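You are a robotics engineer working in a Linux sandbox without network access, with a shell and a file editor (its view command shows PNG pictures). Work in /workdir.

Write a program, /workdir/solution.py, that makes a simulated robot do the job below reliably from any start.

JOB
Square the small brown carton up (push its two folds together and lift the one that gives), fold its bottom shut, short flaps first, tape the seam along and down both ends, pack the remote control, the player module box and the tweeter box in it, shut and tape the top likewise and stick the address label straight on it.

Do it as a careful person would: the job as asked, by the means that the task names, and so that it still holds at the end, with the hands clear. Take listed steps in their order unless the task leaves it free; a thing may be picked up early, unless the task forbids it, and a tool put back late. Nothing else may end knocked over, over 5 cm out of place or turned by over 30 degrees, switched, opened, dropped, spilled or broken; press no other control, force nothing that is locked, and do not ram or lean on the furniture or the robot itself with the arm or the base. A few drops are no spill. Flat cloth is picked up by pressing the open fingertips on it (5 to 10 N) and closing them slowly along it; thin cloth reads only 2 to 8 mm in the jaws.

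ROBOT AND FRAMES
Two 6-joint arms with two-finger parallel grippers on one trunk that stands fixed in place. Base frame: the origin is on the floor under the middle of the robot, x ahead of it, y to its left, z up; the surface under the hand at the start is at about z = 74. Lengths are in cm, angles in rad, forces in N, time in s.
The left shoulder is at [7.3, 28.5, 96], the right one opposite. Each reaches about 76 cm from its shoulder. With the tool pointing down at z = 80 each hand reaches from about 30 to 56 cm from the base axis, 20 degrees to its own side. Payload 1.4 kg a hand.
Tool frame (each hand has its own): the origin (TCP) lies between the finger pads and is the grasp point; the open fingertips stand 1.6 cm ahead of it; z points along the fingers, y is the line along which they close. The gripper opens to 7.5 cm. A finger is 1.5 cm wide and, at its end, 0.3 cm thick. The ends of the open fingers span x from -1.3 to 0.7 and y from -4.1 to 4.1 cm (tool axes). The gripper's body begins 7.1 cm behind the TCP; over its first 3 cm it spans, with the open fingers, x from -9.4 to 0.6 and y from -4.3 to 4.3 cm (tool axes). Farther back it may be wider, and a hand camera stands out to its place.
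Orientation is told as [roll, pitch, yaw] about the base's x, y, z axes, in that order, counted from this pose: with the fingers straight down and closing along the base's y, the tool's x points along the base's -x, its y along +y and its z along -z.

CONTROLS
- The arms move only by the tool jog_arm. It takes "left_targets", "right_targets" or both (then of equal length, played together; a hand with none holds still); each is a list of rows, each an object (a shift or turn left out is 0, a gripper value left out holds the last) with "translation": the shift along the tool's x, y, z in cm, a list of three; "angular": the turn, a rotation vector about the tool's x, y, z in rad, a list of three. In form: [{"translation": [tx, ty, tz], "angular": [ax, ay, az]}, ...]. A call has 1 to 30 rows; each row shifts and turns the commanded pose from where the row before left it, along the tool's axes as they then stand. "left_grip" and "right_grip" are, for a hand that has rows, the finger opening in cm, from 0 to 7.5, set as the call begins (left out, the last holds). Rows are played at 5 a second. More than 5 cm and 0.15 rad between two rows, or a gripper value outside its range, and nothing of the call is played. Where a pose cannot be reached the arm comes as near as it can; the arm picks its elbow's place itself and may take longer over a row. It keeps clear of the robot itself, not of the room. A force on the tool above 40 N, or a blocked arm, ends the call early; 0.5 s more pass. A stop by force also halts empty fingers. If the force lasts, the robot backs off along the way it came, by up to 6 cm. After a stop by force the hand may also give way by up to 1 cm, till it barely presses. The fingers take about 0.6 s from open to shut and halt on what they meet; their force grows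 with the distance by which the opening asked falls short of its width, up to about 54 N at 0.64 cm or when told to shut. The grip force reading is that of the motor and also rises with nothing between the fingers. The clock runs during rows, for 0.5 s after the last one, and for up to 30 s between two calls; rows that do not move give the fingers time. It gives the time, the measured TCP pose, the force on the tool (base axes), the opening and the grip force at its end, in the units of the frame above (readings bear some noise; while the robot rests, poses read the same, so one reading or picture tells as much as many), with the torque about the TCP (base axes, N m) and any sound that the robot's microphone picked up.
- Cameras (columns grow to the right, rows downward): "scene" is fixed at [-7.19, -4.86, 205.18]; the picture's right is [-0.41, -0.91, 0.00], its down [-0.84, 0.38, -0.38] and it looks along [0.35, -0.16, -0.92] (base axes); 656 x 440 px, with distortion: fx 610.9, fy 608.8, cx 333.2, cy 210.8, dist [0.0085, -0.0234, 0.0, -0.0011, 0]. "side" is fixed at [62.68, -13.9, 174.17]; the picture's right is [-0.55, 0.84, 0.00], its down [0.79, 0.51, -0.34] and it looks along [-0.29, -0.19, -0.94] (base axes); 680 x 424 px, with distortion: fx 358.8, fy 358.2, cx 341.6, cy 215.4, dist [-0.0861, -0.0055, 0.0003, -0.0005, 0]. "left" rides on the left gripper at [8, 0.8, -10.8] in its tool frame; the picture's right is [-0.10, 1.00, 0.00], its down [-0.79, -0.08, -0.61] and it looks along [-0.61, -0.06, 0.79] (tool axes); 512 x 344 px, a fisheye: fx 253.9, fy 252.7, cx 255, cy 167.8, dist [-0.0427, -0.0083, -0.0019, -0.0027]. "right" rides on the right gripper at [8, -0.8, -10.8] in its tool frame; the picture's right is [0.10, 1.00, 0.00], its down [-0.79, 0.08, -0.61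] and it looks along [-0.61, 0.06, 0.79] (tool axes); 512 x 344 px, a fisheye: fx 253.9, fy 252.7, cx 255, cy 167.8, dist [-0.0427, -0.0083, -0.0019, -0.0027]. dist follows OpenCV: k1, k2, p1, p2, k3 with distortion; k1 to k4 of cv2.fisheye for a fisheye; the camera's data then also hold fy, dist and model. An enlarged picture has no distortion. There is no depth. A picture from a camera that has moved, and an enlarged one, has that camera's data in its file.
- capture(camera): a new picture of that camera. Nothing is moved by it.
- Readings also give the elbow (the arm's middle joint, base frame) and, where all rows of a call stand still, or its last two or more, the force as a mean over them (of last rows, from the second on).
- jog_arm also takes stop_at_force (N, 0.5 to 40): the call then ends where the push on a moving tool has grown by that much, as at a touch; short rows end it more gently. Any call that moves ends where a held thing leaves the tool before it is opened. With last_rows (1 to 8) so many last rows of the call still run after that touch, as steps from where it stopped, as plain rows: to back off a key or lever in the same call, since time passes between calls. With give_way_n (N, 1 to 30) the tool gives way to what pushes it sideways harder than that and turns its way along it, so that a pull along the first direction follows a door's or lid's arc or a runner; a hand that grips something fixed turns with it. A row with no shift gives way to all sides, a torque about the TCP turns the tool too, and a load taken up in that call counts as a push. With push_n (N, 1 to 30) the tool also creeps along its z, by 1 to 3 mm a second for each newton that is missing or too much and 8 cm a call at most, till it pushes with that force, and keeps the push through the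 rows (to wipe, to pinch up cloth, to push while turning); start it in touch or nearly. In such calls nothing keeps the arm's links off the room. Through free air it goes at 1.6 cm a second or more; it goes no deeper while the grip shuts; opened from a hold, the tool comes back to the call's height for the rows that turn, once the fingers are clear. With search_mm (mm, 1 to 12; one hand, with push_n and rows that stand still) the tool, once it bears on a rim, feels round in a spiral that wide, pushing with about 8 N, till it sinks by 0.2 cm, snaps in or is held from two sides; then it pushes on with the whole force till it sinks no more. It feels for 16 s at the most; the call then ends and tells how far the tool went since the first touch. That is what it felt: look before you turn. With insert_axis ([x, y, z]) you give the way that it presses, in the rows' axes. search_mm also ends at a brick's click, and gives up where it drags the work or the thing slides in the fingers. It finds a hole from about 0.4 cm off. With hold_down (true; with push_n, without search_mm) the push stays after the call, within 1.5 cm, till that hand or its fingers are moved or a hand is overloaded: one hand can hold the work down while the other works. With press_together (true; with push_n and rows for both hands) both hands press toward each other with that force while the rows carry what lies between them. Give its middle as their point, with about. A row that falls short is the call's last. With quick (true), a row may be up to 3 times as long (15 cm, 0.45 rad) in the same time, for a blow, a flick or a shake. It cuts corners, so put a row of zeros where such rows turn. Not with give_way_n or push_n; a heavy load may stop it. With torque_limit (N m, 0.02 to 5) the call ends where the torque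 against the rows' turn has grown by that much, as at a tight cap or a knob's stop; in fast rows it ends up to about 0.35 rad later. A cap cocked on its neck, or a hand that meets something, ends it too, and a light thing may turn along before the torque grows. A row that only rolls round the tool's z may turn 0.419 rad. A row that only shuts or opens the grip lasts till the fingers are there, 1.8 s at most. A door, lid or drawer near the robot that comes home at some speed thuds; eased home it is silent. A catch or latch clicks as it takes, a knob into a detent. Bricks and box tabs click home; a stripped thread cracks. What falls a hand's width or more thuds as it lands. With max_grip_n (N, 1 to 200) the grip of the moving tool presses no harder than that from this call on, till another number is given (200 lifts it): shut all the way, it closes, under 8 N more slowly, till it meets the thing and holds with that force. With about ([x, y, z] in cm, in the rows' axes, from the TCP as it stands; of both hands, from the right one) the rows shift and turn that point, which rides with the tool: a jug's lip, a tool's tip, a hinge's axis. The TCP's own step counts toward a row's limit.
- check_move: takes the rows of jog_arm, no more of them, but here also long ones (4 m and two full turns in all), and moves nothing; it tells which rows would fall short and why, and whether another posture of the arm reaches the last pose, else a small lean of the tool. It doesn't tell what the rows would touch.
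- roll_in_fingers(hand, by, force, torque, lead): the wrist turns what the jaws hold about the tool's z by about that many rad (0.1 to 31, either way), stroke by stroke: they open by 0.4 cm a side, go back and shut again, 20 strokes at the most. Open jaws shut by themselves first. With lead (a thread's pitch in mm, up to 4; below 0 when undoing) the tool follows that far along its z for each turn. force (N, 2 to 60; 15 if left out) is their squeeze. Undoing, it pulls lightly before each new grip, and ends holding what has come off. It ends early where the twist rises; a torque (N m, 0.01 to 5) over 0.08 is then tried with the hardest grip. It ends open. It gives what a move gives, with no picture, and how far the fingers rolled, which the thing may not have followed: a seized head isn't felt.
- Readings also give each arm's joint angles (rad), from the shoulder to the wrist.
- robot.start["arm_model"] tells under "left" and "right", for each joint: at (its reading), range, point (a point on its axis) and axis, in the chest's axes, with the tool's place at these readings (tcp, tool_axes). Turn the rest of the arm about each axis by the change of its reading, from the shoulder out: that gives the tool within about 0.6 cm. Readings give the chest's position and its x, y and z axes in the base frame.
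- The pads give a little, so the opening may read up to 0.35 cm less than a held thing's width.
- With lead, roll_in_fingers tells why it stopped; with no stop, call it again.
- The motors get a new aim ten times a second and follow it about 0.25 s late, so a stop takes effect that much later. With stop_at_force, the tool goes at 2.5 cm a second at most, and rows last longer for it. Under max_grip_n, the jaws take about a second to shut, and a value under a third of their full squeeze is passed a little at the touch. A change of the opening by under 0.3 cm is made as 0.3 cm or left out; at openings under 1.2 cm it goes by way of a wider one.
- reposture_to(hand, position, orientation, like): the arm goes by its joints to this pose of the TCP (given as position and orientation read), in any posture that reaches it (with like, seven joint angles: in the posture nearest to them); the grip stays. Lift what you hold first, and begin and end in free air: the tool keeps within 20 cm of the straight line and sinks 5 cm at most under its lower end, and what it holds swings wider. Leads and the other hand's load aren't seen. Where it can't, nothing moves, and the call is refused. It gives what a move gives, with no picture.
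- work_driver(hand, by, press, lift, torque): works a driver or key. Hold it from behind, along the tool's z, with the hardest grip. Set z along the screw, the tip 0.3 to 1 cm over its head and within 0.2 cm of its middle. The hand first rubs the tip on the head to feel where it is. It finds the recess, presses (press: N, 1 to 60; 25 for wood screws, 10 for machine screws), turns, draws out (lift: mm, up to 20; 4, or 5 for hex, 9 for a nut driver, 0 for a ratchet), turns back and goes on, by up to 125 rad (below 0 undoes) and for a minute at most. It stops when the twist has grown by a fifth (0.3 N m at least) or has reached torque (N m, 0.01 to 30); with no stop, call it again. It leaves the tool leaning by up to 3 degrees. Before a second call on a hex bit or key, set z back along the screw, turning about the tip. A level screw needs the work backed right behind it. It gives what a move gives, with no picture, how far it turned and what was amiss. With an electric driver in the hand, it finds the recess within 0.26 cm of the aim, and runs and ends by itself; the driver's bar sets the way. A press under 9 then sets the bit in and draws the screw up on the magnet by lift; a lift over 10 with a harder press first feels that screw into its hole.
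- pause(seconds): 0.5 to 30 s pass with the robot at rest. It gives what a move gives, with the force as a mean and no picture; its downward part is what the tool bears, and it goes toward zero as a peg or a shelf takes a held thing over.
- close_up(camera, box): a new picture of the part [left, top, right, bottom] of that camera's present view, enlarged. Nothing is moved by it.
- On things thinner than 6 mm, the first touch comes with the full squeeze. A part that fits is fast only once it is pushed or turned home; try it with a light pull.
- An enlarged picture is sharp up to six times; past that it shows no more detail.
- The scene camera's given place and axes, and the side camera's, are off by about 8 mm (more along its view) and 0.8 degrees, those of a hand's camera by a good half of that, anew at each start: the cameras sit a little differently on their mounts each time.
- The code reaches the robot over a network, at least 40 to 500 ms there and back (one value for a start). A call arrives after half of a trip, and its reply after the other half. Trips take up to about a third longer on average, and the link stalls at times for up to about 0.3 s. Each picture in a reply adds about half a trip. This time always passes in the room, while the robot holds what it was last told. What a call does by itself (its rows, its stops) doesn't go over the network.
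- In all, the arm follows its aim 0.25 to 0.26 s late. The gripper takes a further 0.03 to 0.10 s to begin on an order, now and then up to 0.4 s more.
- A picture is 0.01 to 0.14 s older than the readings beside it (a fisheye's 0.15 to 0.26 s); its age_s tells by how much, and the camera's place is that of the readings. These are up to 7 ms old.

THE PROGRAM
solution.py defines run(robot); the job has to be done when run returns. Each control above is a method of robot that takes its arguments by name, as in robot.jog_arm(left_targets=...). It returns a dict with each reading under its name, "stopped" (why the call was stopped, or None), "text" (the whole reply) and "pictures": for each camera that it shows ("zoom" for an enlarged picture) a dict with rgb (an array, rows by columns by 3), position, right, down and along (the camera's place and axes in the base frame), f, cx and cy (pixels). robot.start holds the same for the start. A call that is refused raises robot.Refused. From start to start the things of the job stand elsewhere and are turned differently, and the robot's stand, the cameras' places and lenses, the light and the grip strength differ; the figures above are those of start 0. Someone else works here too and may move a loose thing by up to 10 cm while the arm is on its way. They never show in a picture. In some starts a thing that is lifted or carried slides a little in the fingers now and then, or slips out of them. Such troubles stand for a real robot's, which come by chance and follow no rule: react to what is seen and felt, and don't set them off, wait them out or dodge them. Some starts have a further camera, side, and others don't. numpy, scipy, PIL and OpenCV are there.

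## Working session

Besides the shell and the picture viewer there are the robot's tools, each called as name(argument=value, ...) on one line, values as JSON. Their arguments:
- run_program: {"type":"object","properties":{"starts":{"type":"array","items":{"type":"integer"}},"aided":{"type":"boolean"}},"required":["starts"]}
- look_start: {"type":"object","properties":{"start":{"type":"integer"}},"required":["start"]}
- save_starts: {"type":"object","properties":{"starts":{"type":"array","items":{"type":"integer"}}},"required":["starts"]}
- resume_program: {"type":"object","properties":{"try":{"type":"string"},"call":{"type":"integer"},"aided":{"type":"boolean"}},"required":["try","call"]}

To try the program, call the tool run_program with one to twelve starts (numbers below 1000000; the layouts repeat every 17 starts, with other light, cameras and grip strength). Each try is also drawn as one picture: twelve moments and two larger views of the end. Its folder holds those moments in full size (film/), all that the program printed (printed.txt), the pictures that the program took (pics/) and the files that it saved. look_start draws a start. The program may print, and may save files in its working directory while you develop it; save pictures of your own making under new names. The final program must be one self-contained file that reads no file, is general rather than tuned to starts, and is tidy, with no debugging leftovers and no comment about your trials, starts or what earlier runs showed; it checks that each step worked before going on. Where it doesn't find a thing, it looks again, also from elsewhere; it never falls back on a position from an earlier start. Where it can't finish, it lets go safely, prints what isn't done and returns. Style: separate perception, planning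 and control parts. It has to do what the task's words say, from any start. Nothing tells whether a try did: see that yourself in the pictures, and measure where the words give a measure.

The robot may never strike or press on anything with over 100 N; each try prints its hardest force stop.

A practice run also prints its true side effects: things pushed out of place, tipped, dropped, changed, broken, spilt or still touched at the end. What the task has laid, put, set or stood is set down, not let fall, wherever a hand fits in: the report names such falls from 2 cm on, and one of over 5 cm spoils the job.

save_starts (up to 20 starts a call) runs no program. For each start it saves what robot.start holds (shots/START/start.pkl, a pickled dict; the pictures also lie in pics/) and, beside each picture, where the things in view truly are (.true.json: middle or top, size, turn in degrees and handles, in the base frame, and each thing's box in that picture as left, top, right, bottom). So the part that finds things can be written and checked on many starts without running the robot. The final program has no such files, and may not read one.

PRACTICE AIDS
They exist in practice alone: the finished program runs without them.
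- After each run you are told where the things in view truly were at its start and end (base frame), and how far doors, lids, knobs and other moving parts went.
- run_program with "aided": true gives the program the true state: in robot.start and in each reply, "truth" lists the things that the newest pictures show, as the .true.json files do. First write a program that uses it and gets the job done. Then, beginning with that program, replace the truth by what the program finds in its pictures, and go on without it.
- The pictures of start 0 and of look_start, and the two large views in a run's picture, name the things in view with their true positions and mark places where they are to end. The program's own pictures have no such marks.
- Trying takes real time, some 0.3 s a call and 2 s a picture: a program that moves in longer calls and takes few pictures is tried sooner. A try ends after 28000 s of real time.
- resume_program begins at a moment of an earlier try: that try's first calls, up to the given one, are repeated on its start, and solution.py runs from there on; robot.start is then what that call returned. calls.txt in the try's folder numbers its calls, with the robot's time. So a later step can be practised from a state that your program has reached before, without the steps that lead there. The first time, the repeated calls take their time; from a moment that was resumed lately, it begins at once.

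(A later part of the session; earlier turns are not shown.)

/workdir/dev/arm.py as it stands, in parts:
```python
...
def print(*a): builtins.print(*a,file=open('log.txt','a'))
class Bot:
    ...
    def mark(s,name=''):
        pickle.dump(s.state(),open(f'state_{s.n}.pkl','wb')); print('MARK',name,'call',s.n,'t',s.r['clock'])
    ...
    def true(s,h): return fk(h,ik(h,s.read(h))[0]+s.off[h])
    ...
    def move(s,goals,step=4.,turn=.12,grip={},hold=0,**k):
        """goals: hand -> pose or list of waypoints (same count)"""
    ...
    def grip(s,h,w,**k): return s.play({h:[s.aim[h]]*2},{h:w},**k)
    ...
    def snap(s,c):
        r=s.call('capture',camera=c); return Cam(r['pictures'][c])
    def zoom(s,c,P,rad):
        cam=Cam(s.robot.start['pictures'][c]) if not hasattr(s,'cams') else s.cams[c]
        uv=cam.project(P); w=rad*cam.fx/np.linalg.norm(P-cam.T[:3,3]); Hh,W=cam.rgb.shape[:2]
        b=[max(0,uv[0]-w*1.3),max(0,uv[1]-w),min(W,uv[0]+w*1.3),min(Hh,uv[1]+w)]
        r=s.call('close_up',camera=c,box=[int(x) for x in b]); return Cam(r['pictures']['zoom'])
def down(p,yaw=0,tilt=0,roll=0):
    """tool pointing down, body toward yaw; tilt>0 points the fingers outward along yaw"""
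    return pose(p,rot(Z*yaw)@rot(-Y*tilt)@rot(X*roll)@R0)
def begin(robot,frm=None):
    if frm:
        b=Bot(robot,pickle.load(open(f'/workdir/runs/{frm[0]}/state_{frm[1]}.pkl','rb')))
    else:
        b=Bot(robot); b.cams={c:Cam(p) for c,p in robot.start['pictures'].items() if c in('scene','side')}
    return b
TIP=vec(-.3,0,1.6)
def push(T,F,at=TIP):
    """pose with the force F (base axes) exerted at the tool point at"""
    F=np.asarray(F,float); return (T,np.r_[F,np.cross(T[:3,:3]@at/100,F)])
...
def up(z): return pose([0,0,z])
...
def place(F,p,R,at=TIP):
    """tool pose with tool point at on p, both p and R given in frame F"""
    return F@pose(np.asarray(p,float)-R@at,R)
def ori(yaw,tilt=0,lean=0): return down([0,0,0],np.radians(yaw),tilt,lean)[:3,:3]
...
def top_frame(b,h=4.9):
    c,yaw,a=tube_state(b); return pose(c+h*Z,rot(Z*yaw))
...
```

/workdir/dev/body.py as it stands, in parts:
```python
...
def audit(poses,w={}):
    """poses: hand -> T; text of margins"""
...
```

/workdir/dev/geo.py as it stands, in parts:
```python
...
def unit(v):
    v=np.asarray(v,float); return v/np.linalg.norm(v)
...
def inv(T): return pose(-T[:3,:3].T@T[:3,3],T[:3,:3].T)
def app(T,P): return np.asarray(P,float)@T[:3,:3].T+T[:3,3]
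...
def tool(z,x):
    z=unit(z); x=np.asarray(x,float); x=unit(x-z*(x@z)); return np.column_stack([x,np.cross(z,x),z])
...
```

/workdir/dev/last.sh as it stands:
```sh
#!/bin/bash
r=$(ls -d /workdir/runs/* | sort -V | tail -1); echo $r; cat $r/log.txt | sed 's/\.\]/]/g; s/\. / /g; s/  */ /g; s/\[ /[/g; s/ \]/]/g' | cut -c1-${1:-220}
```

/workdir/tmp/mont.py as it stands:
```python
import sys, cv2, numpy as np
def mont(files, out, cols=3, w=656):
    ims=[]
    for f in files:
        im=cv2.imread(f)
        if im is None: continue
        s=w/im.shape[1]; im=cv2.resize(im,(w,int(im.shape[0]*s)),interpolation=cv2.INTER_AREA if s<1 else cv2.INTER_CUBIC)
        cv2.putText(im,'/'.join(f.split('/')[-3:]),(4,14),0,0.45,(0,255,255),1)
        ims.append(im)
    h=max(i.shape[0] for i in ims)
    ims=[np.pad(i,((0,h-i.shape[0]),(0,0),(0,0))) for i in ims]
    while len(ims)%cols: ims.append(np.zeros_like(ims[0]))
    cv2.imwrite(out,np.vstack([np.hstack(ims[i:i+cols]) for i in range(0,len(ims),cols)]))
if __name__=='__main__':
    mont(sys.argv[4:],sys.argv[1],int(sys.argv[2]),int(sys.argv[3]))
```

View /workdir/tmp/a.png

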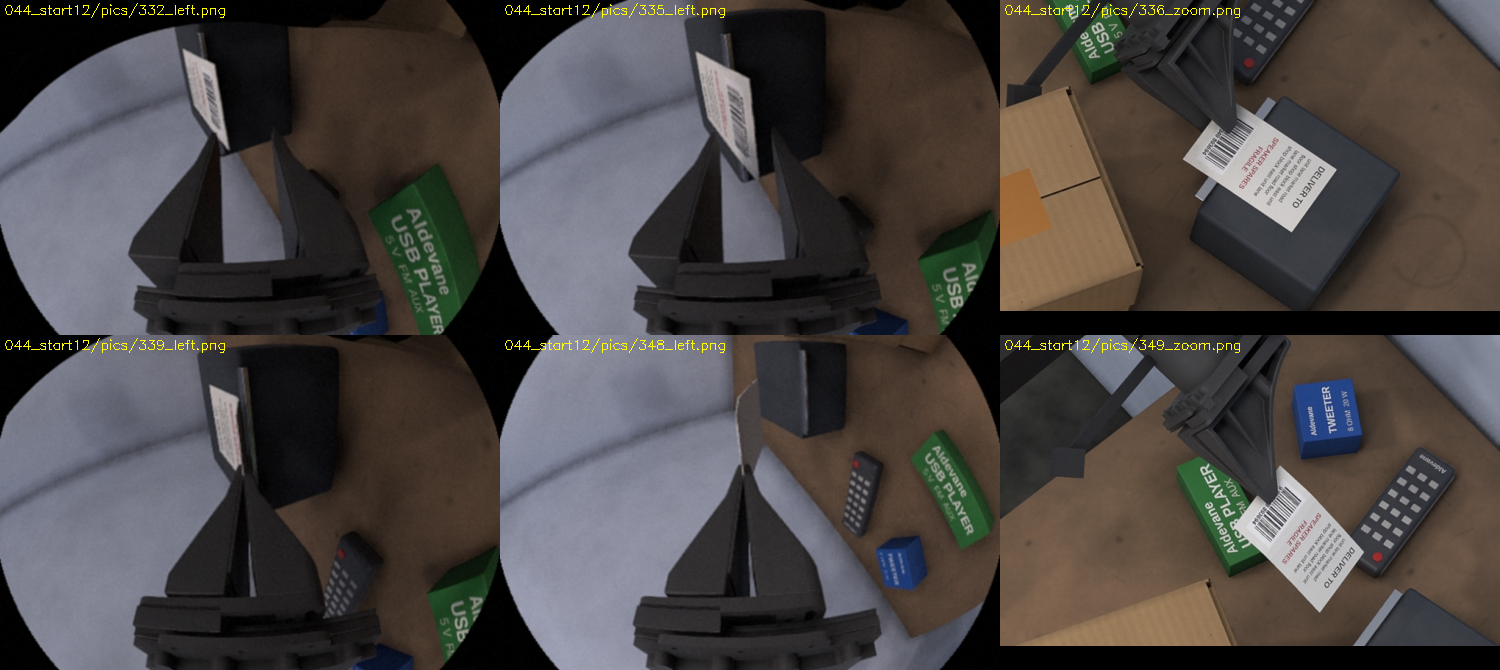

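```bash
cd /workdir
cat runs/026_start12/solution.py | tail -n +4 | cut -c1-220; cat > solution.py <<'E'
import sys; sys.path.insert(0,'/workdir/dev'); sys.dont_write_bytecode=True
from arm import *
from body import audit
FROM=('044_start12',305)
def lab(b,t):
    b.snap('side'); l=b.truth['address label']; F=top_frame(b)
    print(b.n,t,app(inv(F),l['centre']).round(1),l['yaw'],l['tilt'],l['foot_top_z'],'C',F[:2,3].round(1),*[app(inv(F),app(b.true(h),TIP)).round(1) for h in H],'address label' in b.fresh)
def run(robot):
    b=begin(robot,FROM); b.snap('side'); F=top_frame(b)
    R=tool(unit(Y-Z*np.tan(.5)),X); P=lambda v,z: place(F,[-2,v,z],R); Q=lambda v,z,f=0: push(place(F,[-2,v,z],ori(90,.4,.5)),-f*Z)
    print(audit({'left':P(-3,.9),'right':Q(2,0)}))
    b.move({'left':[up(10)@b.aim['left'],P(-3,8)],'right':[down([40,-30,104],0,.4)]}); lab(b,'over')
    for z in(5,3,1.6,1.0): b.move({'left':P(-3,z)},step=.6); lab(b,z)
    b.snap('left'); b.zoom('side',F[:3,3],14); b.mark()
    b.move({'right':Q(2,4)}); b.move({'right':Q(2,.2,5)},step=.6); lab(b,'pressed')
    b.grip('left',.8); lab(b,'open'); b.move({'left':P(-7,1.6)},step=.5); lab(b,'back'); b.snap('left'); b.zoom('side',F[:3,3],14)
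    b.move({'left':[P(-8,10),down([30,25,105],0,.2)]}); lab(b,'away')
    for v in(4,-4): b.move({'right':Q(v,.2,5)},step=.6); lab(b,v)
    b.move({'right':Q(-4,6)}); b.move({'right':down([36,-28,105],0,.3)}); lab(b,'done'); b.zoom('side',F[:3,3],14); b.mark()
E
python3 dev/dry.py 12 2>&1 | grep -e UNREACH -e plate -e Error | cut -c1-150 | head -20
```

```text
def run(robot):
    b=begin(robot,FROM)
    b.snap('side'); c,yaw,a=tube_state(b); v=hdir(yaw+np.pi/2); u=hdir(yaw); C=tube_frame(b)
    def show(t):
        b.snap('side'); c,yw,a=tube_state(b); C=tube_frame(b)
        print(b.n,t,c.round(1),round(np.degrees(yw)),'roll',round(a),b.angles(),*[app(inv(C),app(b.true(h),TIP)).round(1) for h in H],*[(felt(b,h)@rot(Z*yaw)).round(1) for h in H])
    t0=1.05
    b.move(seq([pinch(c+12*Z,yaw,3,0,0,.7),pinch(c,yaw,2.5,0,0,t0)]),grip={h:0 for h in H})
    b.move(seq([pinch(c,yaw,0,0,0,t0),pinch(c,yaw,0,6,0,t0)]),step=1); show('pinch')
    yaw=np.radians(-90); v=hdir(yaw+np.pi/2); u=hdir(yaw)
    c=vec(35,-3,74+15.5); a=70; t1=t0-np.radians(a)
    b.move(seq([pinch(b.aim['left'][:3,3]*0+tube_state(b)[0]+4*Z,tube_state(b)[1],0,6,.45,t0),pinch(c,yaw,0,6,.45,t1)]),step=2,turn=.08); show('turned')
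    a=tube_state(b)[2]
    r=lambda a:rot(-u*np.radians(a))@(-11.8*v+7.3*Z); piv=c-r(a); piv[2]=74
    b.move(seq([pinch(piv+r(x),yaw,0,6,-1,t1) for x in np.linspace(a,90,4)]),step=1); show('rolled')
    c=tube_state(b)[0]
    b.move(seq([pinch(c,yaw,0,0,0,t1),pinch(c,yaw,3,0,0,t1),pinch(c+16*Z,yaw,4,0,0,.3)]),step=2); show('free'); b.mark()
    c,yaw,_=tube_state(b); F=pose([*c[:2],74+11.9+4.5],rot(Z*yaw)); u=F[:3,0]
    def short(th,r=4.5,out=0,lean=.5,f=0):
        t=np.radians(th); return {h:push(place(F,[s*(10.2-r*np.sin(t)+(.2+out)*np.cos(t)),0,r*np.cos(t)+(.2+out)*np.sin(t)],ori(90,.2,s*lean)),f*(-s*np.cos(t)*u-np.sin(t)*Z)) for h,s in(('left',-1),('right',1))}
    b.move(seq([short(0,out=2)]+[short(a,f=1.5) for a in (0,20,40,60)]),step=1.5); show(60)
    b.move(seq([short(a,f=1.5) for a in (75,90)]),step=1.5); show(90)
    b.move(seq([short(a,f=1.5) for a in (105,120)]),step=1.5); show(120)
    b.move(seq([short(a,f=2) for a in (135,140)]),step=1.5); show(140)
    b.move(seq([short(a) for a in (120,100,80,60,30)]+[short(10,r=12)]),step=1.5); show('free'); b.mark()
l m0.41 q[ 2.5 -0.5 -0.1 -1.6] plate14 tab17 | r m0.96 q[1.5 0.5 0.  0.9] plate20 tab17 | gap 1.4 camera/camera
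```

```bash
cd /workdir; sed -i 's/ori(90,.4,.5)/ori(125,.4,.5)/' solution.py; python3 dev/dry.py 12 2>&1 | grep -e UNREACH -e plate -e Error | cut -c1-150 | head -20
```

```text
l m0.41 q[ 2.5 -0.5 -0.1 -1.6] plate14 tab17 | r m0.58 q[ 1.2  0.7 -0.4  0.3] plate22 tab17 | gap 3.9 tip/finger
```

resume_program(try="044_start12", call=305, aided=true)

```text
start 12: the program ran to its end; ended at 560 s after 32 calls; force stops 0; side effects: none; picture: runs/045_start12/film.png
truly, at the start (base frame, cm): remote control middle [46.0, 34.4, 74.9], turned -169.0 degrees; small brown carton inside top [45.6, 2.7, 81.3], turned -110.0 degrees; player module box middle [35.8, 23.0, 75.4], turned 163.0 degrees; tweeter box middle [35.4, 35.7, 75.8], turned 145.0 degrees; address label middle [55.7, 22.3, 81.5], turned -79.0 degrees; small brown carton back bottom flap middle [37.0, -9.1, 75.1], turned to 0.0 degrees (shut 90.0, open 0.0); small brown carton right bottom flap middle [36.4, -12.1, 74.4], turned to -0.0 degrees (shut 90.0, open 0.0); small brown carton front bottom flap middle [41.7, 4.1, 74.2], turned to 0.0 degrees (shut 90.0, open 0.0); small brown carton left bottom flap middle [43.1, 6.8, 74.8], turned to 0.0 degrees (shut 90.0, open 0.0); small brown carton back wall middle [44.9, -11.9, 75.1], turned to 178.0 degrees (shut 90.0, open 0.0); small brown carton left wall middle [50.6, 4.1, 74.8], turned to 2.0 degrees (shut 90.0, open 0.0); label feeder middle [58.9, 22.9, 77.7], turned -79.0 degrees; small brown carton back top flap middle [52.8, -14.7, 75.1], turned to 0.0 degrees (shut 90.0, open 0.0); small brown carton front top flap middle [57.5, -1.5, 74.2], turned to 0.0 degrees (shut 90.0, open 0.0); small brown carton left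 top flap middle [58.2, 1.4, 74.8], turned to 0.0 degrees (shut 90.0, open 0.0); red tape gun middle [39.8, -39.8, 76.9], turned 7.0 degrees
truly, at the end (base frame, cm): small brown carton middle [37.2, 6.7, 85.9], turned -120.0 degrees; remote control middle [46.0, 34.4, 74.9], turned -169.0 degrees; small brown carton inside top [43.4, 3.1, 90.1], turned -120.0 degrees; player module box middle [35.8, 23.0, 75.4], turned 163.0 degrees; tweeter box middle [35.4, 35.7, 75.8], turned 145.0 degrees; address label middle [43.7, 4.1, 90.9], turned -119.0 degrees; small brown carton front bottom flap middle [40.3, 4.9, 90.7], turned to 90.2 degrees (shut 90.0, open 0.0); small brown carton left bottom flap middle [46.7, 8.9, 90.3], turned to 89.9 degrees (shut 90.0, open 0.0); small brown carton right wall middle [38.4, -5.7, 85.9], turned to 89.8 degrees (shut 90.0, open 0.0); small brown carton right bottom flap middle [40.1, -2.6, 90.3], turned to 89.9 degrees (shut 90.0, open 0.0); small brown carton left wall middle [48.5, 12.0, 85.9], turned to 89.8 degrees (shut 90.0, open 0.0); small brown carton back bottom flap middle [46.6, 1.3, 90.7], turned to 90.2 degrees (shut 90.0, open 0.0); small brown carton front top flap middle [37.3, 6.7, 77.5], turned to 1.4 degrees (shut 90.0, open 0.0); small brown carton right top flap middle [38.4, -5.7, 77.9], turned to -0.0 degrees (shut 90.0, open 0.0); small brown carton left top flap middle [48.5, 11.9, 77.9], turned to 1.1 degrees (shut 90.0, open 0.0); red tape gun middle [36.9, -48.2, 76.9], turned -112.0 degrees
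truly, parts that move: small brown carton back bottom flap turns from 90 (shut) to 0 (open) degrees: 0 at the start, 0 to 90.2 on the way, 90.2 at the end; small brown carton right bottom flap turns from 90 (shut) to 0 (open) degrees: -0 at the start, -0 to 90 on the way, 89.9 at the end; small brown carton front bottom flap turns from 90 (shut) to 0 (open) degrees: 0 at the start, 0 to 90.3 on the way, 90.2 at the end; small brown carton left bottom flap turns from 90 (shut) to 0 (open) degrees: 0 at the start, 0 to 90 on the way, 89.9 at the end; small brown carton back wall turns from 90 (shut) to 0 (open) degrees: 178 at the start, 90.2 to 178 on the way, 90.2 at the end; small brown carton left wall turns from 90 (shut) to 0 (open) degrees: 2 at the start, 2 to 89.8 on the way, 89.8 at the end; small brown carton back top flap turns from 90 (shut) to 0 (open) degrees: 0 at the start, 0 to 14 on the way, 1.8 at the end; small brown carton front top flap turns from 90 (shut) to 0 (open) degrees: 0 at the start, -0.9 to 6.7 on the way, 1.4 at the end
```

```bash
cd /workdir; dev/last.sh 150; r=$(ls -d runs/* | sort -V | tail -1); python3 tmp/mont.py tmp/a.png 3 500 $(ls $r/pics/*left.png $r/pics/*zoom.png | sort | tail -5)
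```

```text
/workdir/runs/045_start12
l m0.41 q[2.5 -0.5 -0.1 -1.6] plate14 tab17 | r m0.58 q[1.2 0.7 -0.4 0.3] plate22 tab17 | gap 3.9 tip/finger
308 over [-1.2 -0.7 6.1] -112.0 37 [94.0, 99.8] C [46.6 1.1] [-1.9 -3 7.7] [31.2 6.5 11.4] True
310 5 [-1.1 -0.6 3.7] -112.0 36 [91.6, 97.3] C [46.6 1.1] [-1.8 -2.9 5.3] [31.2 6.5 11.4] True
312 3 [-1 -0.3 2.2] -112.0 26 [90.9, 95.2] C [46.6 1.1] [-1.7 -2.9 3.2] [31.2 6.5 11.4] True
314 1.6 [-0.9 0 1.5] -112.0 16 [90.9, 93.8] C [46.6 1.1] [-1.7 -2.9 1.8] [31.2 6.5 11.4] True
316 1.0 [-1 -0 1.2] -112.0 8 [90.9, 93.1] C [46.6 1.1] [-1.6 -3 1.1] [31.2 6.5 11.4] True
MARK call 318 t 527.1
321 pressed [-1 -0.1 1.2] -112.0 11 [90.9, 93.1] C [46.6 1.1] [-1.6 -3 1.1] [-1 1.8 1.7] True
323 open [-1 -0.1 1] -112.0 11 [90.9, 92.7] C [46.6 1.1] [-1.6 -3 1.1] [-0.9 1.8 1.7] True
325 back [-1 -0.3 0.3] -112.0 5 [90.9, 91.4] C [46.6 1.1] [-1.6 -7 1.6] [-0.9 1.8 1.7] True
329 away [-1 -0.3 0.3] -112.0 5 [90.9, 91.4] C [46.6 1.1] [-16 -23.7 12.4] [-1 1.8 1.7] True
331 4 [-1 -0.1 0.3] -112.0 6 [90.7, 91.4] C [47.8 0.6] [-16 -25 12.5] [-0.9 2 1.7] True
333 -4 [-1 -0.2 0.3] -118.0 5 [90.9, 91.4] C [44.9 3.4] [-12.1 -22.8 12.4] [-0.8 1.2 1.7] True
336 done [-0.9 -0.3 0.1] -119.0 0 [90.9, 91.0] C [43.4 3.2] [-12.6 -21.9 12.5] [30.4 9.7 12.4] True
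MARK call 337 t 558.4
```

View /workdir/tmp/a.png

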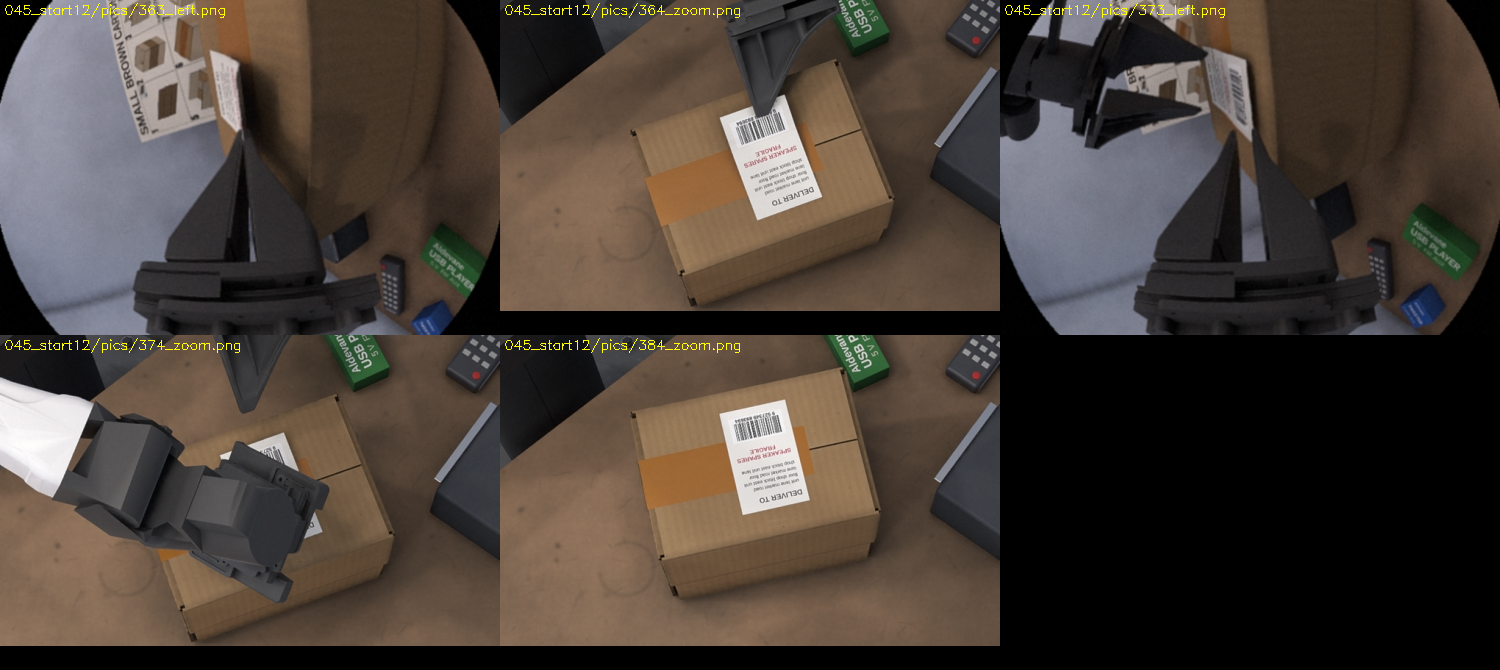

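```bash
cd /workdir
cat tmp/lay2.py; python3 tmp/lay2.py
```

```text
import sys,pickle; sys.path.insert(0,'/workdir/dev')
from geo import *
M=pickle.load(open('/workdir/tmp/M.pkl','rb')); S=3.2
def px(p): p=np.asarray(p,float); return np.stack([(55-p[...,1])*S,(95-p[...,0])*S],-1).astype(np.int32)
ims=[]
for n in range(17):
    im=np.full((int(105*S),int(140*S),3),255,np.uint8)
    for x in range(0,91,10):
        for y in range(-80,51,10): cv2.circle(im,tuple(px([x,y])),2 if y==0 or x==40 else 1,(150,150,150),-1)
    cv2.rectangle(im,tuple(px([16,40])),tuple(px([-5,-40])),(200,200,200),1)
    for y in(30,-30): cv2.circle(im,tuple(px([6,y])),int(50*S),(255,220,220),1); cv2.circle(im,tuple(px([6,y])),3,(0,0,0),-1)
    def box(c,s,yaw,col):
        R=rot(Z*np.radians(yaw))[:2,:2]; P=np.array([[1,1],[1,-1],[-1,-1],[-1,1]])*np.array(s[:2])/2@R.T+c[:2]; cv2.polylines(im,[px(P)],True,col,2)
    for k,t in M[n].items():
        if k.endswith('inside'):
            R=rot(Z*np.radians(t['yaw'])); box(np.array(t['top'])+R@[7,4.2,0],[34,23.8],t['yaw'],(30,90,160))
        elif 'size' in t and 'centre' in t and 'carton' not in k.replace('carton leaflet',''):
            col={'remote control':(0,0,0),'player module box':(0,160,0),'tweeter box':(255,0,0),'red tape gun':(0,0,255),'address label':(200,0,200)}.get(k,(120,120,120)); box(np.array(t['centre']),t['size'],t['yaw'],col)
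    cv2.putText(im,str(n),(5,22),0,.8,(0,0,0),2); cv2.rectangle(im,(0,0),(im.shape[1]-1,im.shape[0]-1),(0,0,0),1); ims.append(im)
ims+=[ims[0]*0+255]*3
cv2.imwrite('/workdir/tmp/a.png',np.vstack([np.hstack(ims[i:i+4]) for i in range(0,20,4)]))
```

View /workdir/tmp/a.png

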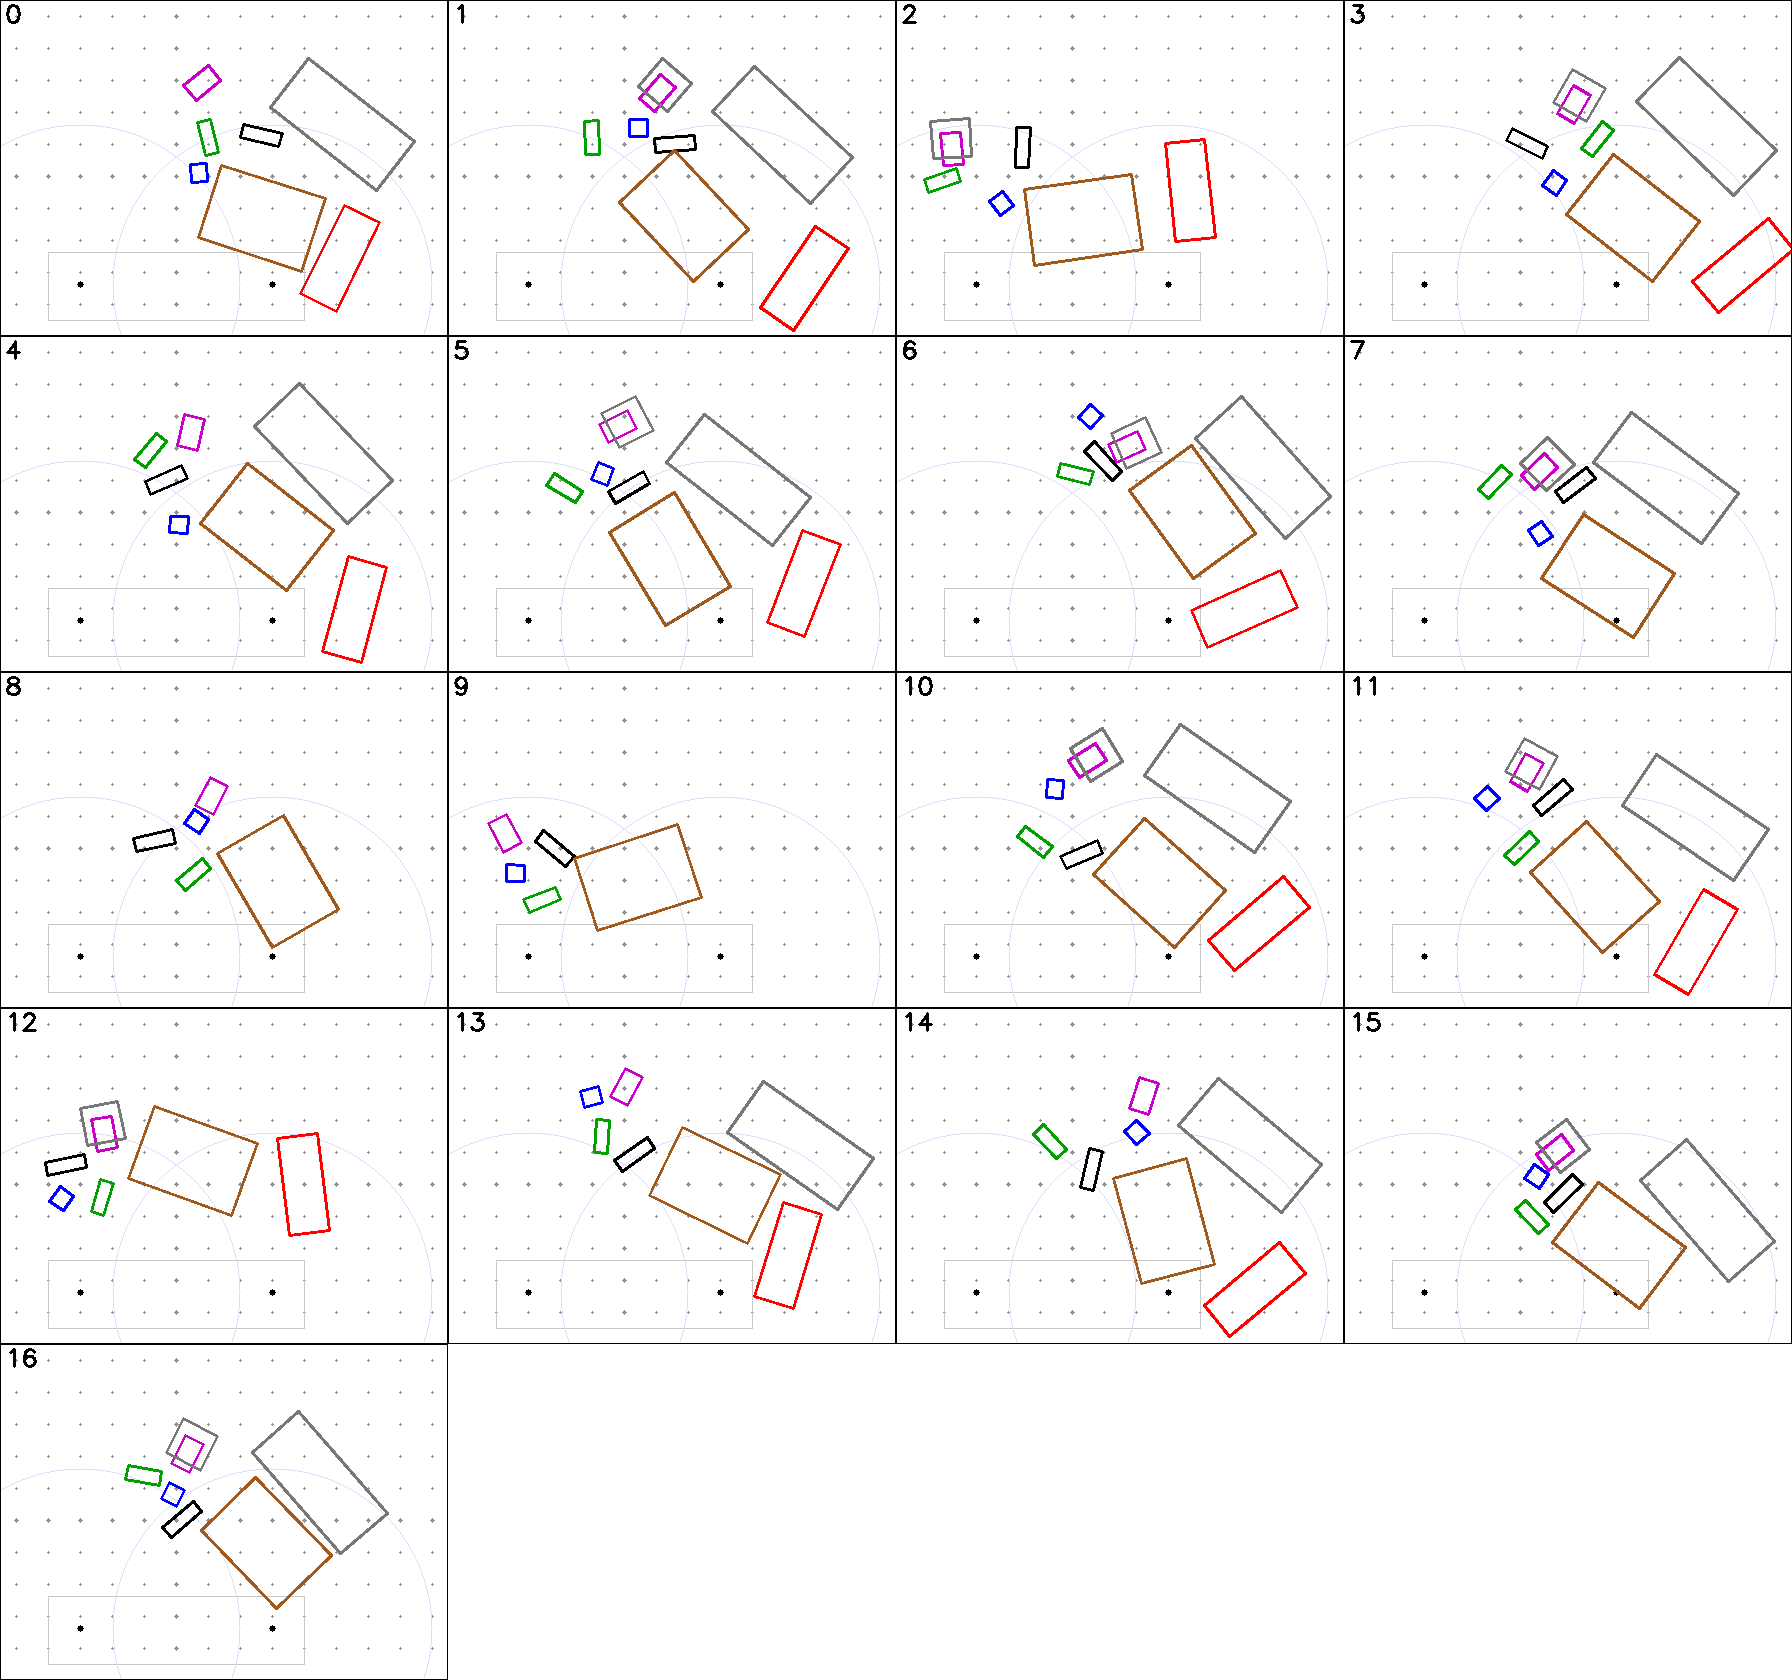

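```bash
cd /workdir; f(){ sed 's/\.\]/]/g; s/\. / /g; s/  */ /g; s/\[ /[/g; s/ \]/]/g' | cut -c1-170; }; for r in 012 023; do echo == $r; tail -n +4 runs/${r}_start12/solution.py | cut -c1-230; cat runs/${r}_start12/log.txt 2>/dev/null| f | head -14; done; echo == 037; tail -n +5 runs/037_start12/solution.py | cut -c1-230 | head -9; echo == 008;  tail -n 12 runs/008_start12/solution.py | cut -c1-200
```

```text
== 012
def frame(b):
    t=b.truth['C back wall']; ax=np.array(t['axis']); v=-unit([ax[0],ax[1],0]); u=np.cross(v,Z)
    return pose(vec(*t['centre'][:2],74)-14*u,np.column_stack([u,v,Z]))
def run(robot):
    b=begin(robot,FROM)
    for k,(ll,lr,zl,zr) in enumerate([(0,0,.3,.2),(.4,0,.3,.2),(.15,.15,.3,.2),(.6,.6,.3,1.0),(0,.4,.3,.2),(.6,.6,.6,.7)]):
        F=frame(b); u,v=F[:3,0],F[:3,1]; yaw=np.arctan2(v[1],v[0])
        def tip(h,uu,zz):
            R=down([0,0,0],yaw,.0,{'left':-ll,'right':lr}[h])[:3,:3]; p=app(F,[uu,0,zz])
            return pose(p-R@TIP,R)
        b.move({'left':tip('left',-12,4),'right':tip('right',26,4)},grip={h:0 for h in H})
        b.move({'left':tip('left',-11.8,zl),'right':tip('right',25.8,zr)},step=1)
        if k==0:
            for h in H: b.call('close_up',camera=h,box=[170,40,340,160])
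        b.move({'left':tip('left',-10.2,zl),'right':tip('right',24.2,zr)},step=.5); b.show(f'near {k}')
        for f,dz in((5,0),(10,0),(16,0),(16,1),(23,1),(30,1)):
            b.move({'left':push(tip('left',-10.9,zl),f*u-Z),'right':push(tip('right',24.9,zr+dz),-f*u-.5*Z)},step=.6)
            if b.truth['C left wall']['now']>4: break
        b.show(f'{f} N'); print(b.truth['C right wall']['centre'])
        if b.truth['C left wall']['now']>4: break
        b.move({'left':push(tip('left',-10.9,zl),10*u),'right':push(tip('right',24.9,zr),-10*u)},step=1)
        b.move({'left':push(tip('left',-11.9,zl+.3),0*u),'right':push(tip('right',25.9,zr+.3),0*u)},step=1)
    b.mark('gave')
    b.snap('right'); b.snap('left'); b.snap('scene')
35 near 0 l p[42.8 9.3 76] e[0.2 0 0.1] a0.3 F[-4 2 0] g0.0| r p[31.7 -23.5 75.7] e[0.1 -0.1 -0.1] a0.3 F[-5 -1 1] g0.0 Lw=2 Rw=2
41 30 N l p[42.3 8 76] e[-0.5 -1.9 0.1] a3.8 F[8 26 1] g0.0| r p[32.3 -22.5 76.8] e[1 1.5 -0] a4.6 F[-9 -25 -0] g0.0 Lw=2 Rw=2
[34.4, -16.6, 75.1]
46 near 1 l p[42.7 10 75.9] e[0.2 -0 0.1] a0.2 F[-1 2 -2] g0.0| r p[32 -23.4 75.7] e[0.1 -0.1 -0.1] a0.4 F[-1 -0 1] g0.0 Lw=2 Rw=2
52 30 N l p[42 9 76] e[-0.7 -1.8 0.2] a3.4 F[11 26 0] g0.0| r p[32.9 -22.3 76.9] e[1.2 1.7 0.1] a5.4 F[-6 -24 1] g0.0 Lw=6 Rw=6
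[34.9, -16.3, 74.9]
MARK gave call 52 t 98.4
== 023
RT=vec(-.3,-2.25,1.6)
def run(robot):
    b=begin(robot,FROM)
    b.snap('side'); F=lying_frame(b); u,v=F[:3,0],F[:3,1]
    def wall(th,f,out=0,du=0,dz=0):
        t=np.radians(th); l=np.arcsin(2.2*np.sin(max(t,np.pi/2))/4.5)
        return push(place(F,[10+11.8*np.cos(t)+.5*np.sin(t)+out+du,0,.3+11.8*np.sin(t)-.3*np.cos(t)+dz],ori(90,.1,l),RT),f[0]*u+f[1]*Z,TIP)
    def show(t): print(b.n,t,b.angles(),'tip',app(inv(F),app(b.true('right'),RT)).round(1),'pivot',app(inv(F),b.truth['C right wall']['pivot']).round(1),[(felt(b,h)@F[:3,:3]).round(1) for h in H])
    b.move({'right':[wall(35,(0,0),4,0,6),wall(35,(0,0),3,0,.5)],'left':push(place(F,[-10.4,0,.4],ori(90,0,-.6)),2*u-Z)},grip={'right':4.5}); show('ready')
    b.move({'right':[wall(a,(-2,0),0,0,.7) for a in (45,60,75,90,98)]},step=1.5); show(98)
    b.move({'right':wall(100,(-2,-6))},step=1.5); show(100); b.snap('side')
    b.move({'left':[push(place(F,[-13,0,2],ori(90,0,-.6)),0*u),push(place(F,[-20,-4,10],ori(90,0,-.5)),0*u),push(place(F,[-26,-10,20],ori(90,.4,-.3)),0*u)]}); show('left away')
    b.move({'right':[wall(a,(-1,-5)) for a in (110,120,132)]},step=1.5); show(132); b.snap('side'); b.mark()
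    for a in (145,160,172,178):
        du=11.8*(np.cos(np.radians(132))-np.cos(np.radians(a)))
        b.move({'right':wall(a,(0,-5),0,du)},step=1); show(a)
    b.snap('side'); b.mark(); F=lying_frame(b)
    b.move({'right':[wall(a,(0,0)) for a in range(165,85,-15)]+[wall(90,(0,0),5,0,3)]},step=1.5); show('free')
    b.snap('side'); b.mark()
65 ready Lw=35 Rw=35 tip [23 0.2 7.5] pivot [10 -0.3 0.3] [array([-0.2, -0.3, 0.1]), array([-1.1, -0 , -1.7])]
66 98 Lw=95 Rw=95 tip [8.6 0.1 13.1] pivot [9.7 0.3 0.9] [array([0.3, -0.3, 0]), array([-2.1, 0 , -1])]
67 100 Fb=1 Lw=97 Rw=97 tip [8.4 0.3 12.4] pivot [9.7 0.2 0.3] [array([0.3, -0.3, 0]), array([-3.5, -0.2, -8.2])]
69 left away Fb=1 Lw=97 Rw=97 tip [8.4 0.3 12.4] pivot [9.7 0.2 0.3] [array([0 , -0.3, 0.3]), array([-3.3, -0.2, -8])]
70 132 Fb=1 Lw=133 Rw=133 tip [1.7 0 9.3] pivot [9.6 0.2 0.3] [array([-0 , -0.3, 0.7]), array([0.9, -0 , -3.6])]
MARK call 71 t 127.9
72 145 Fb=1 Lw=135 Rw=135 tip [1.5 -0.1 9.1] pivot [9.6 0.2 0.3] [array([-0.1, -0.3, 0.7]), array([-1.8, 0.8, -11.3])]
73 160 Fb=1 Lw=135 Rw=135 tip [1.5 -0.2 9.3] pivot [9.6 0.2 0.3] [array([-0.1, -0.3, 0.7]), array([-6.3, 1.6, -23.2])]
74 172 Fb=1 Lw=135 Rw=135 tip [1.6 -0.3 9.2] pivot [9.6 0.2 0.3] [array([-0.1, -0.3, 0.7]), array([-7.8, 1.7, -31.4])]
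75 178 Fb=1 Lw=135 Rw=135 tip [1.6 -0.3 9.4] pivot [9.6 0.2 0.3] [array([-0.1, -0.3, 0.7]), array([-8 , 1.6, -35.7])]
MARK call 76 t 134.6
77 free Kt=-1 Fb=1 Lt=1 Lw=92 Rw=92 tip [15.4 0.3 14.8] pivot [9.7 -0.2 0.3] [array([-0.1, -0.3, 0.7]), array([1.4, -0.7, 2.3])]
MARK call 78 t 141.0
== 037
def run(robot):
    b=begin(robot,FROM); F=top_frame(b); lam=1.2; u,v=F[:3,0],F[:3,1]
    far=lambda p,back=0: corner(F@FLIP,1.2,p,du=8.6,r=5.2,back=back)
    b.move({'right':(up(7)@b.aim['right'],O)})
    b.move({'left':[corner(F,lam,1.),corner(F,lam,1.12)],'right':[up(5)@far(0,6),far(0,6)]},grip={'right':4.5},hold=1); brief(b,'pre')
    b.move({'right':far(0)},step=2,hold=1); b.grip('right',0); brief(b,'pinched')
    for phi in(.6,1.0,1.12):
        b.move({'right':[far(p) for p in np.linspace(phi-.5*(phi<1.1)-.1,phi,5)[1:]]},hold=1); brief(b,phi)
    b.move({'left':[corner(F,lam,1.12),corner(F,lam,.7)]},grip={'left':1.6},hold=1)
== 008
    b.snap('left'); b.snap('right')
    for uu,zz in((23.3,.3),(22.5,.5),(22,1.2),(22,2.2)):
        b.move({'right':tip('right',uu,zz,.7)},step=.3,hold=1); b.show('push')
    b.snap('right'); b.snap('scene')
    for th in (20,40,60,90):
        t0=np.radians(th)
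        b.move({'right':tip('right',10+12.3*np.cos(t0)+.4*np.sin(t0),.3+12.3*np.sin(t0)-.4*np.cos(t0),.7)},step=.7,hold=1); b.show(f'arc {th}')
    b.mark('square')
    b.snap('right'); b.snap('scene')
    b.move({'right':tip('right',20,13,.7)},step=.7,hold=5); b.show('released')
    b.call('pause',seconds=10); b.show('waited',['right'])
    b.snap('scene')
```

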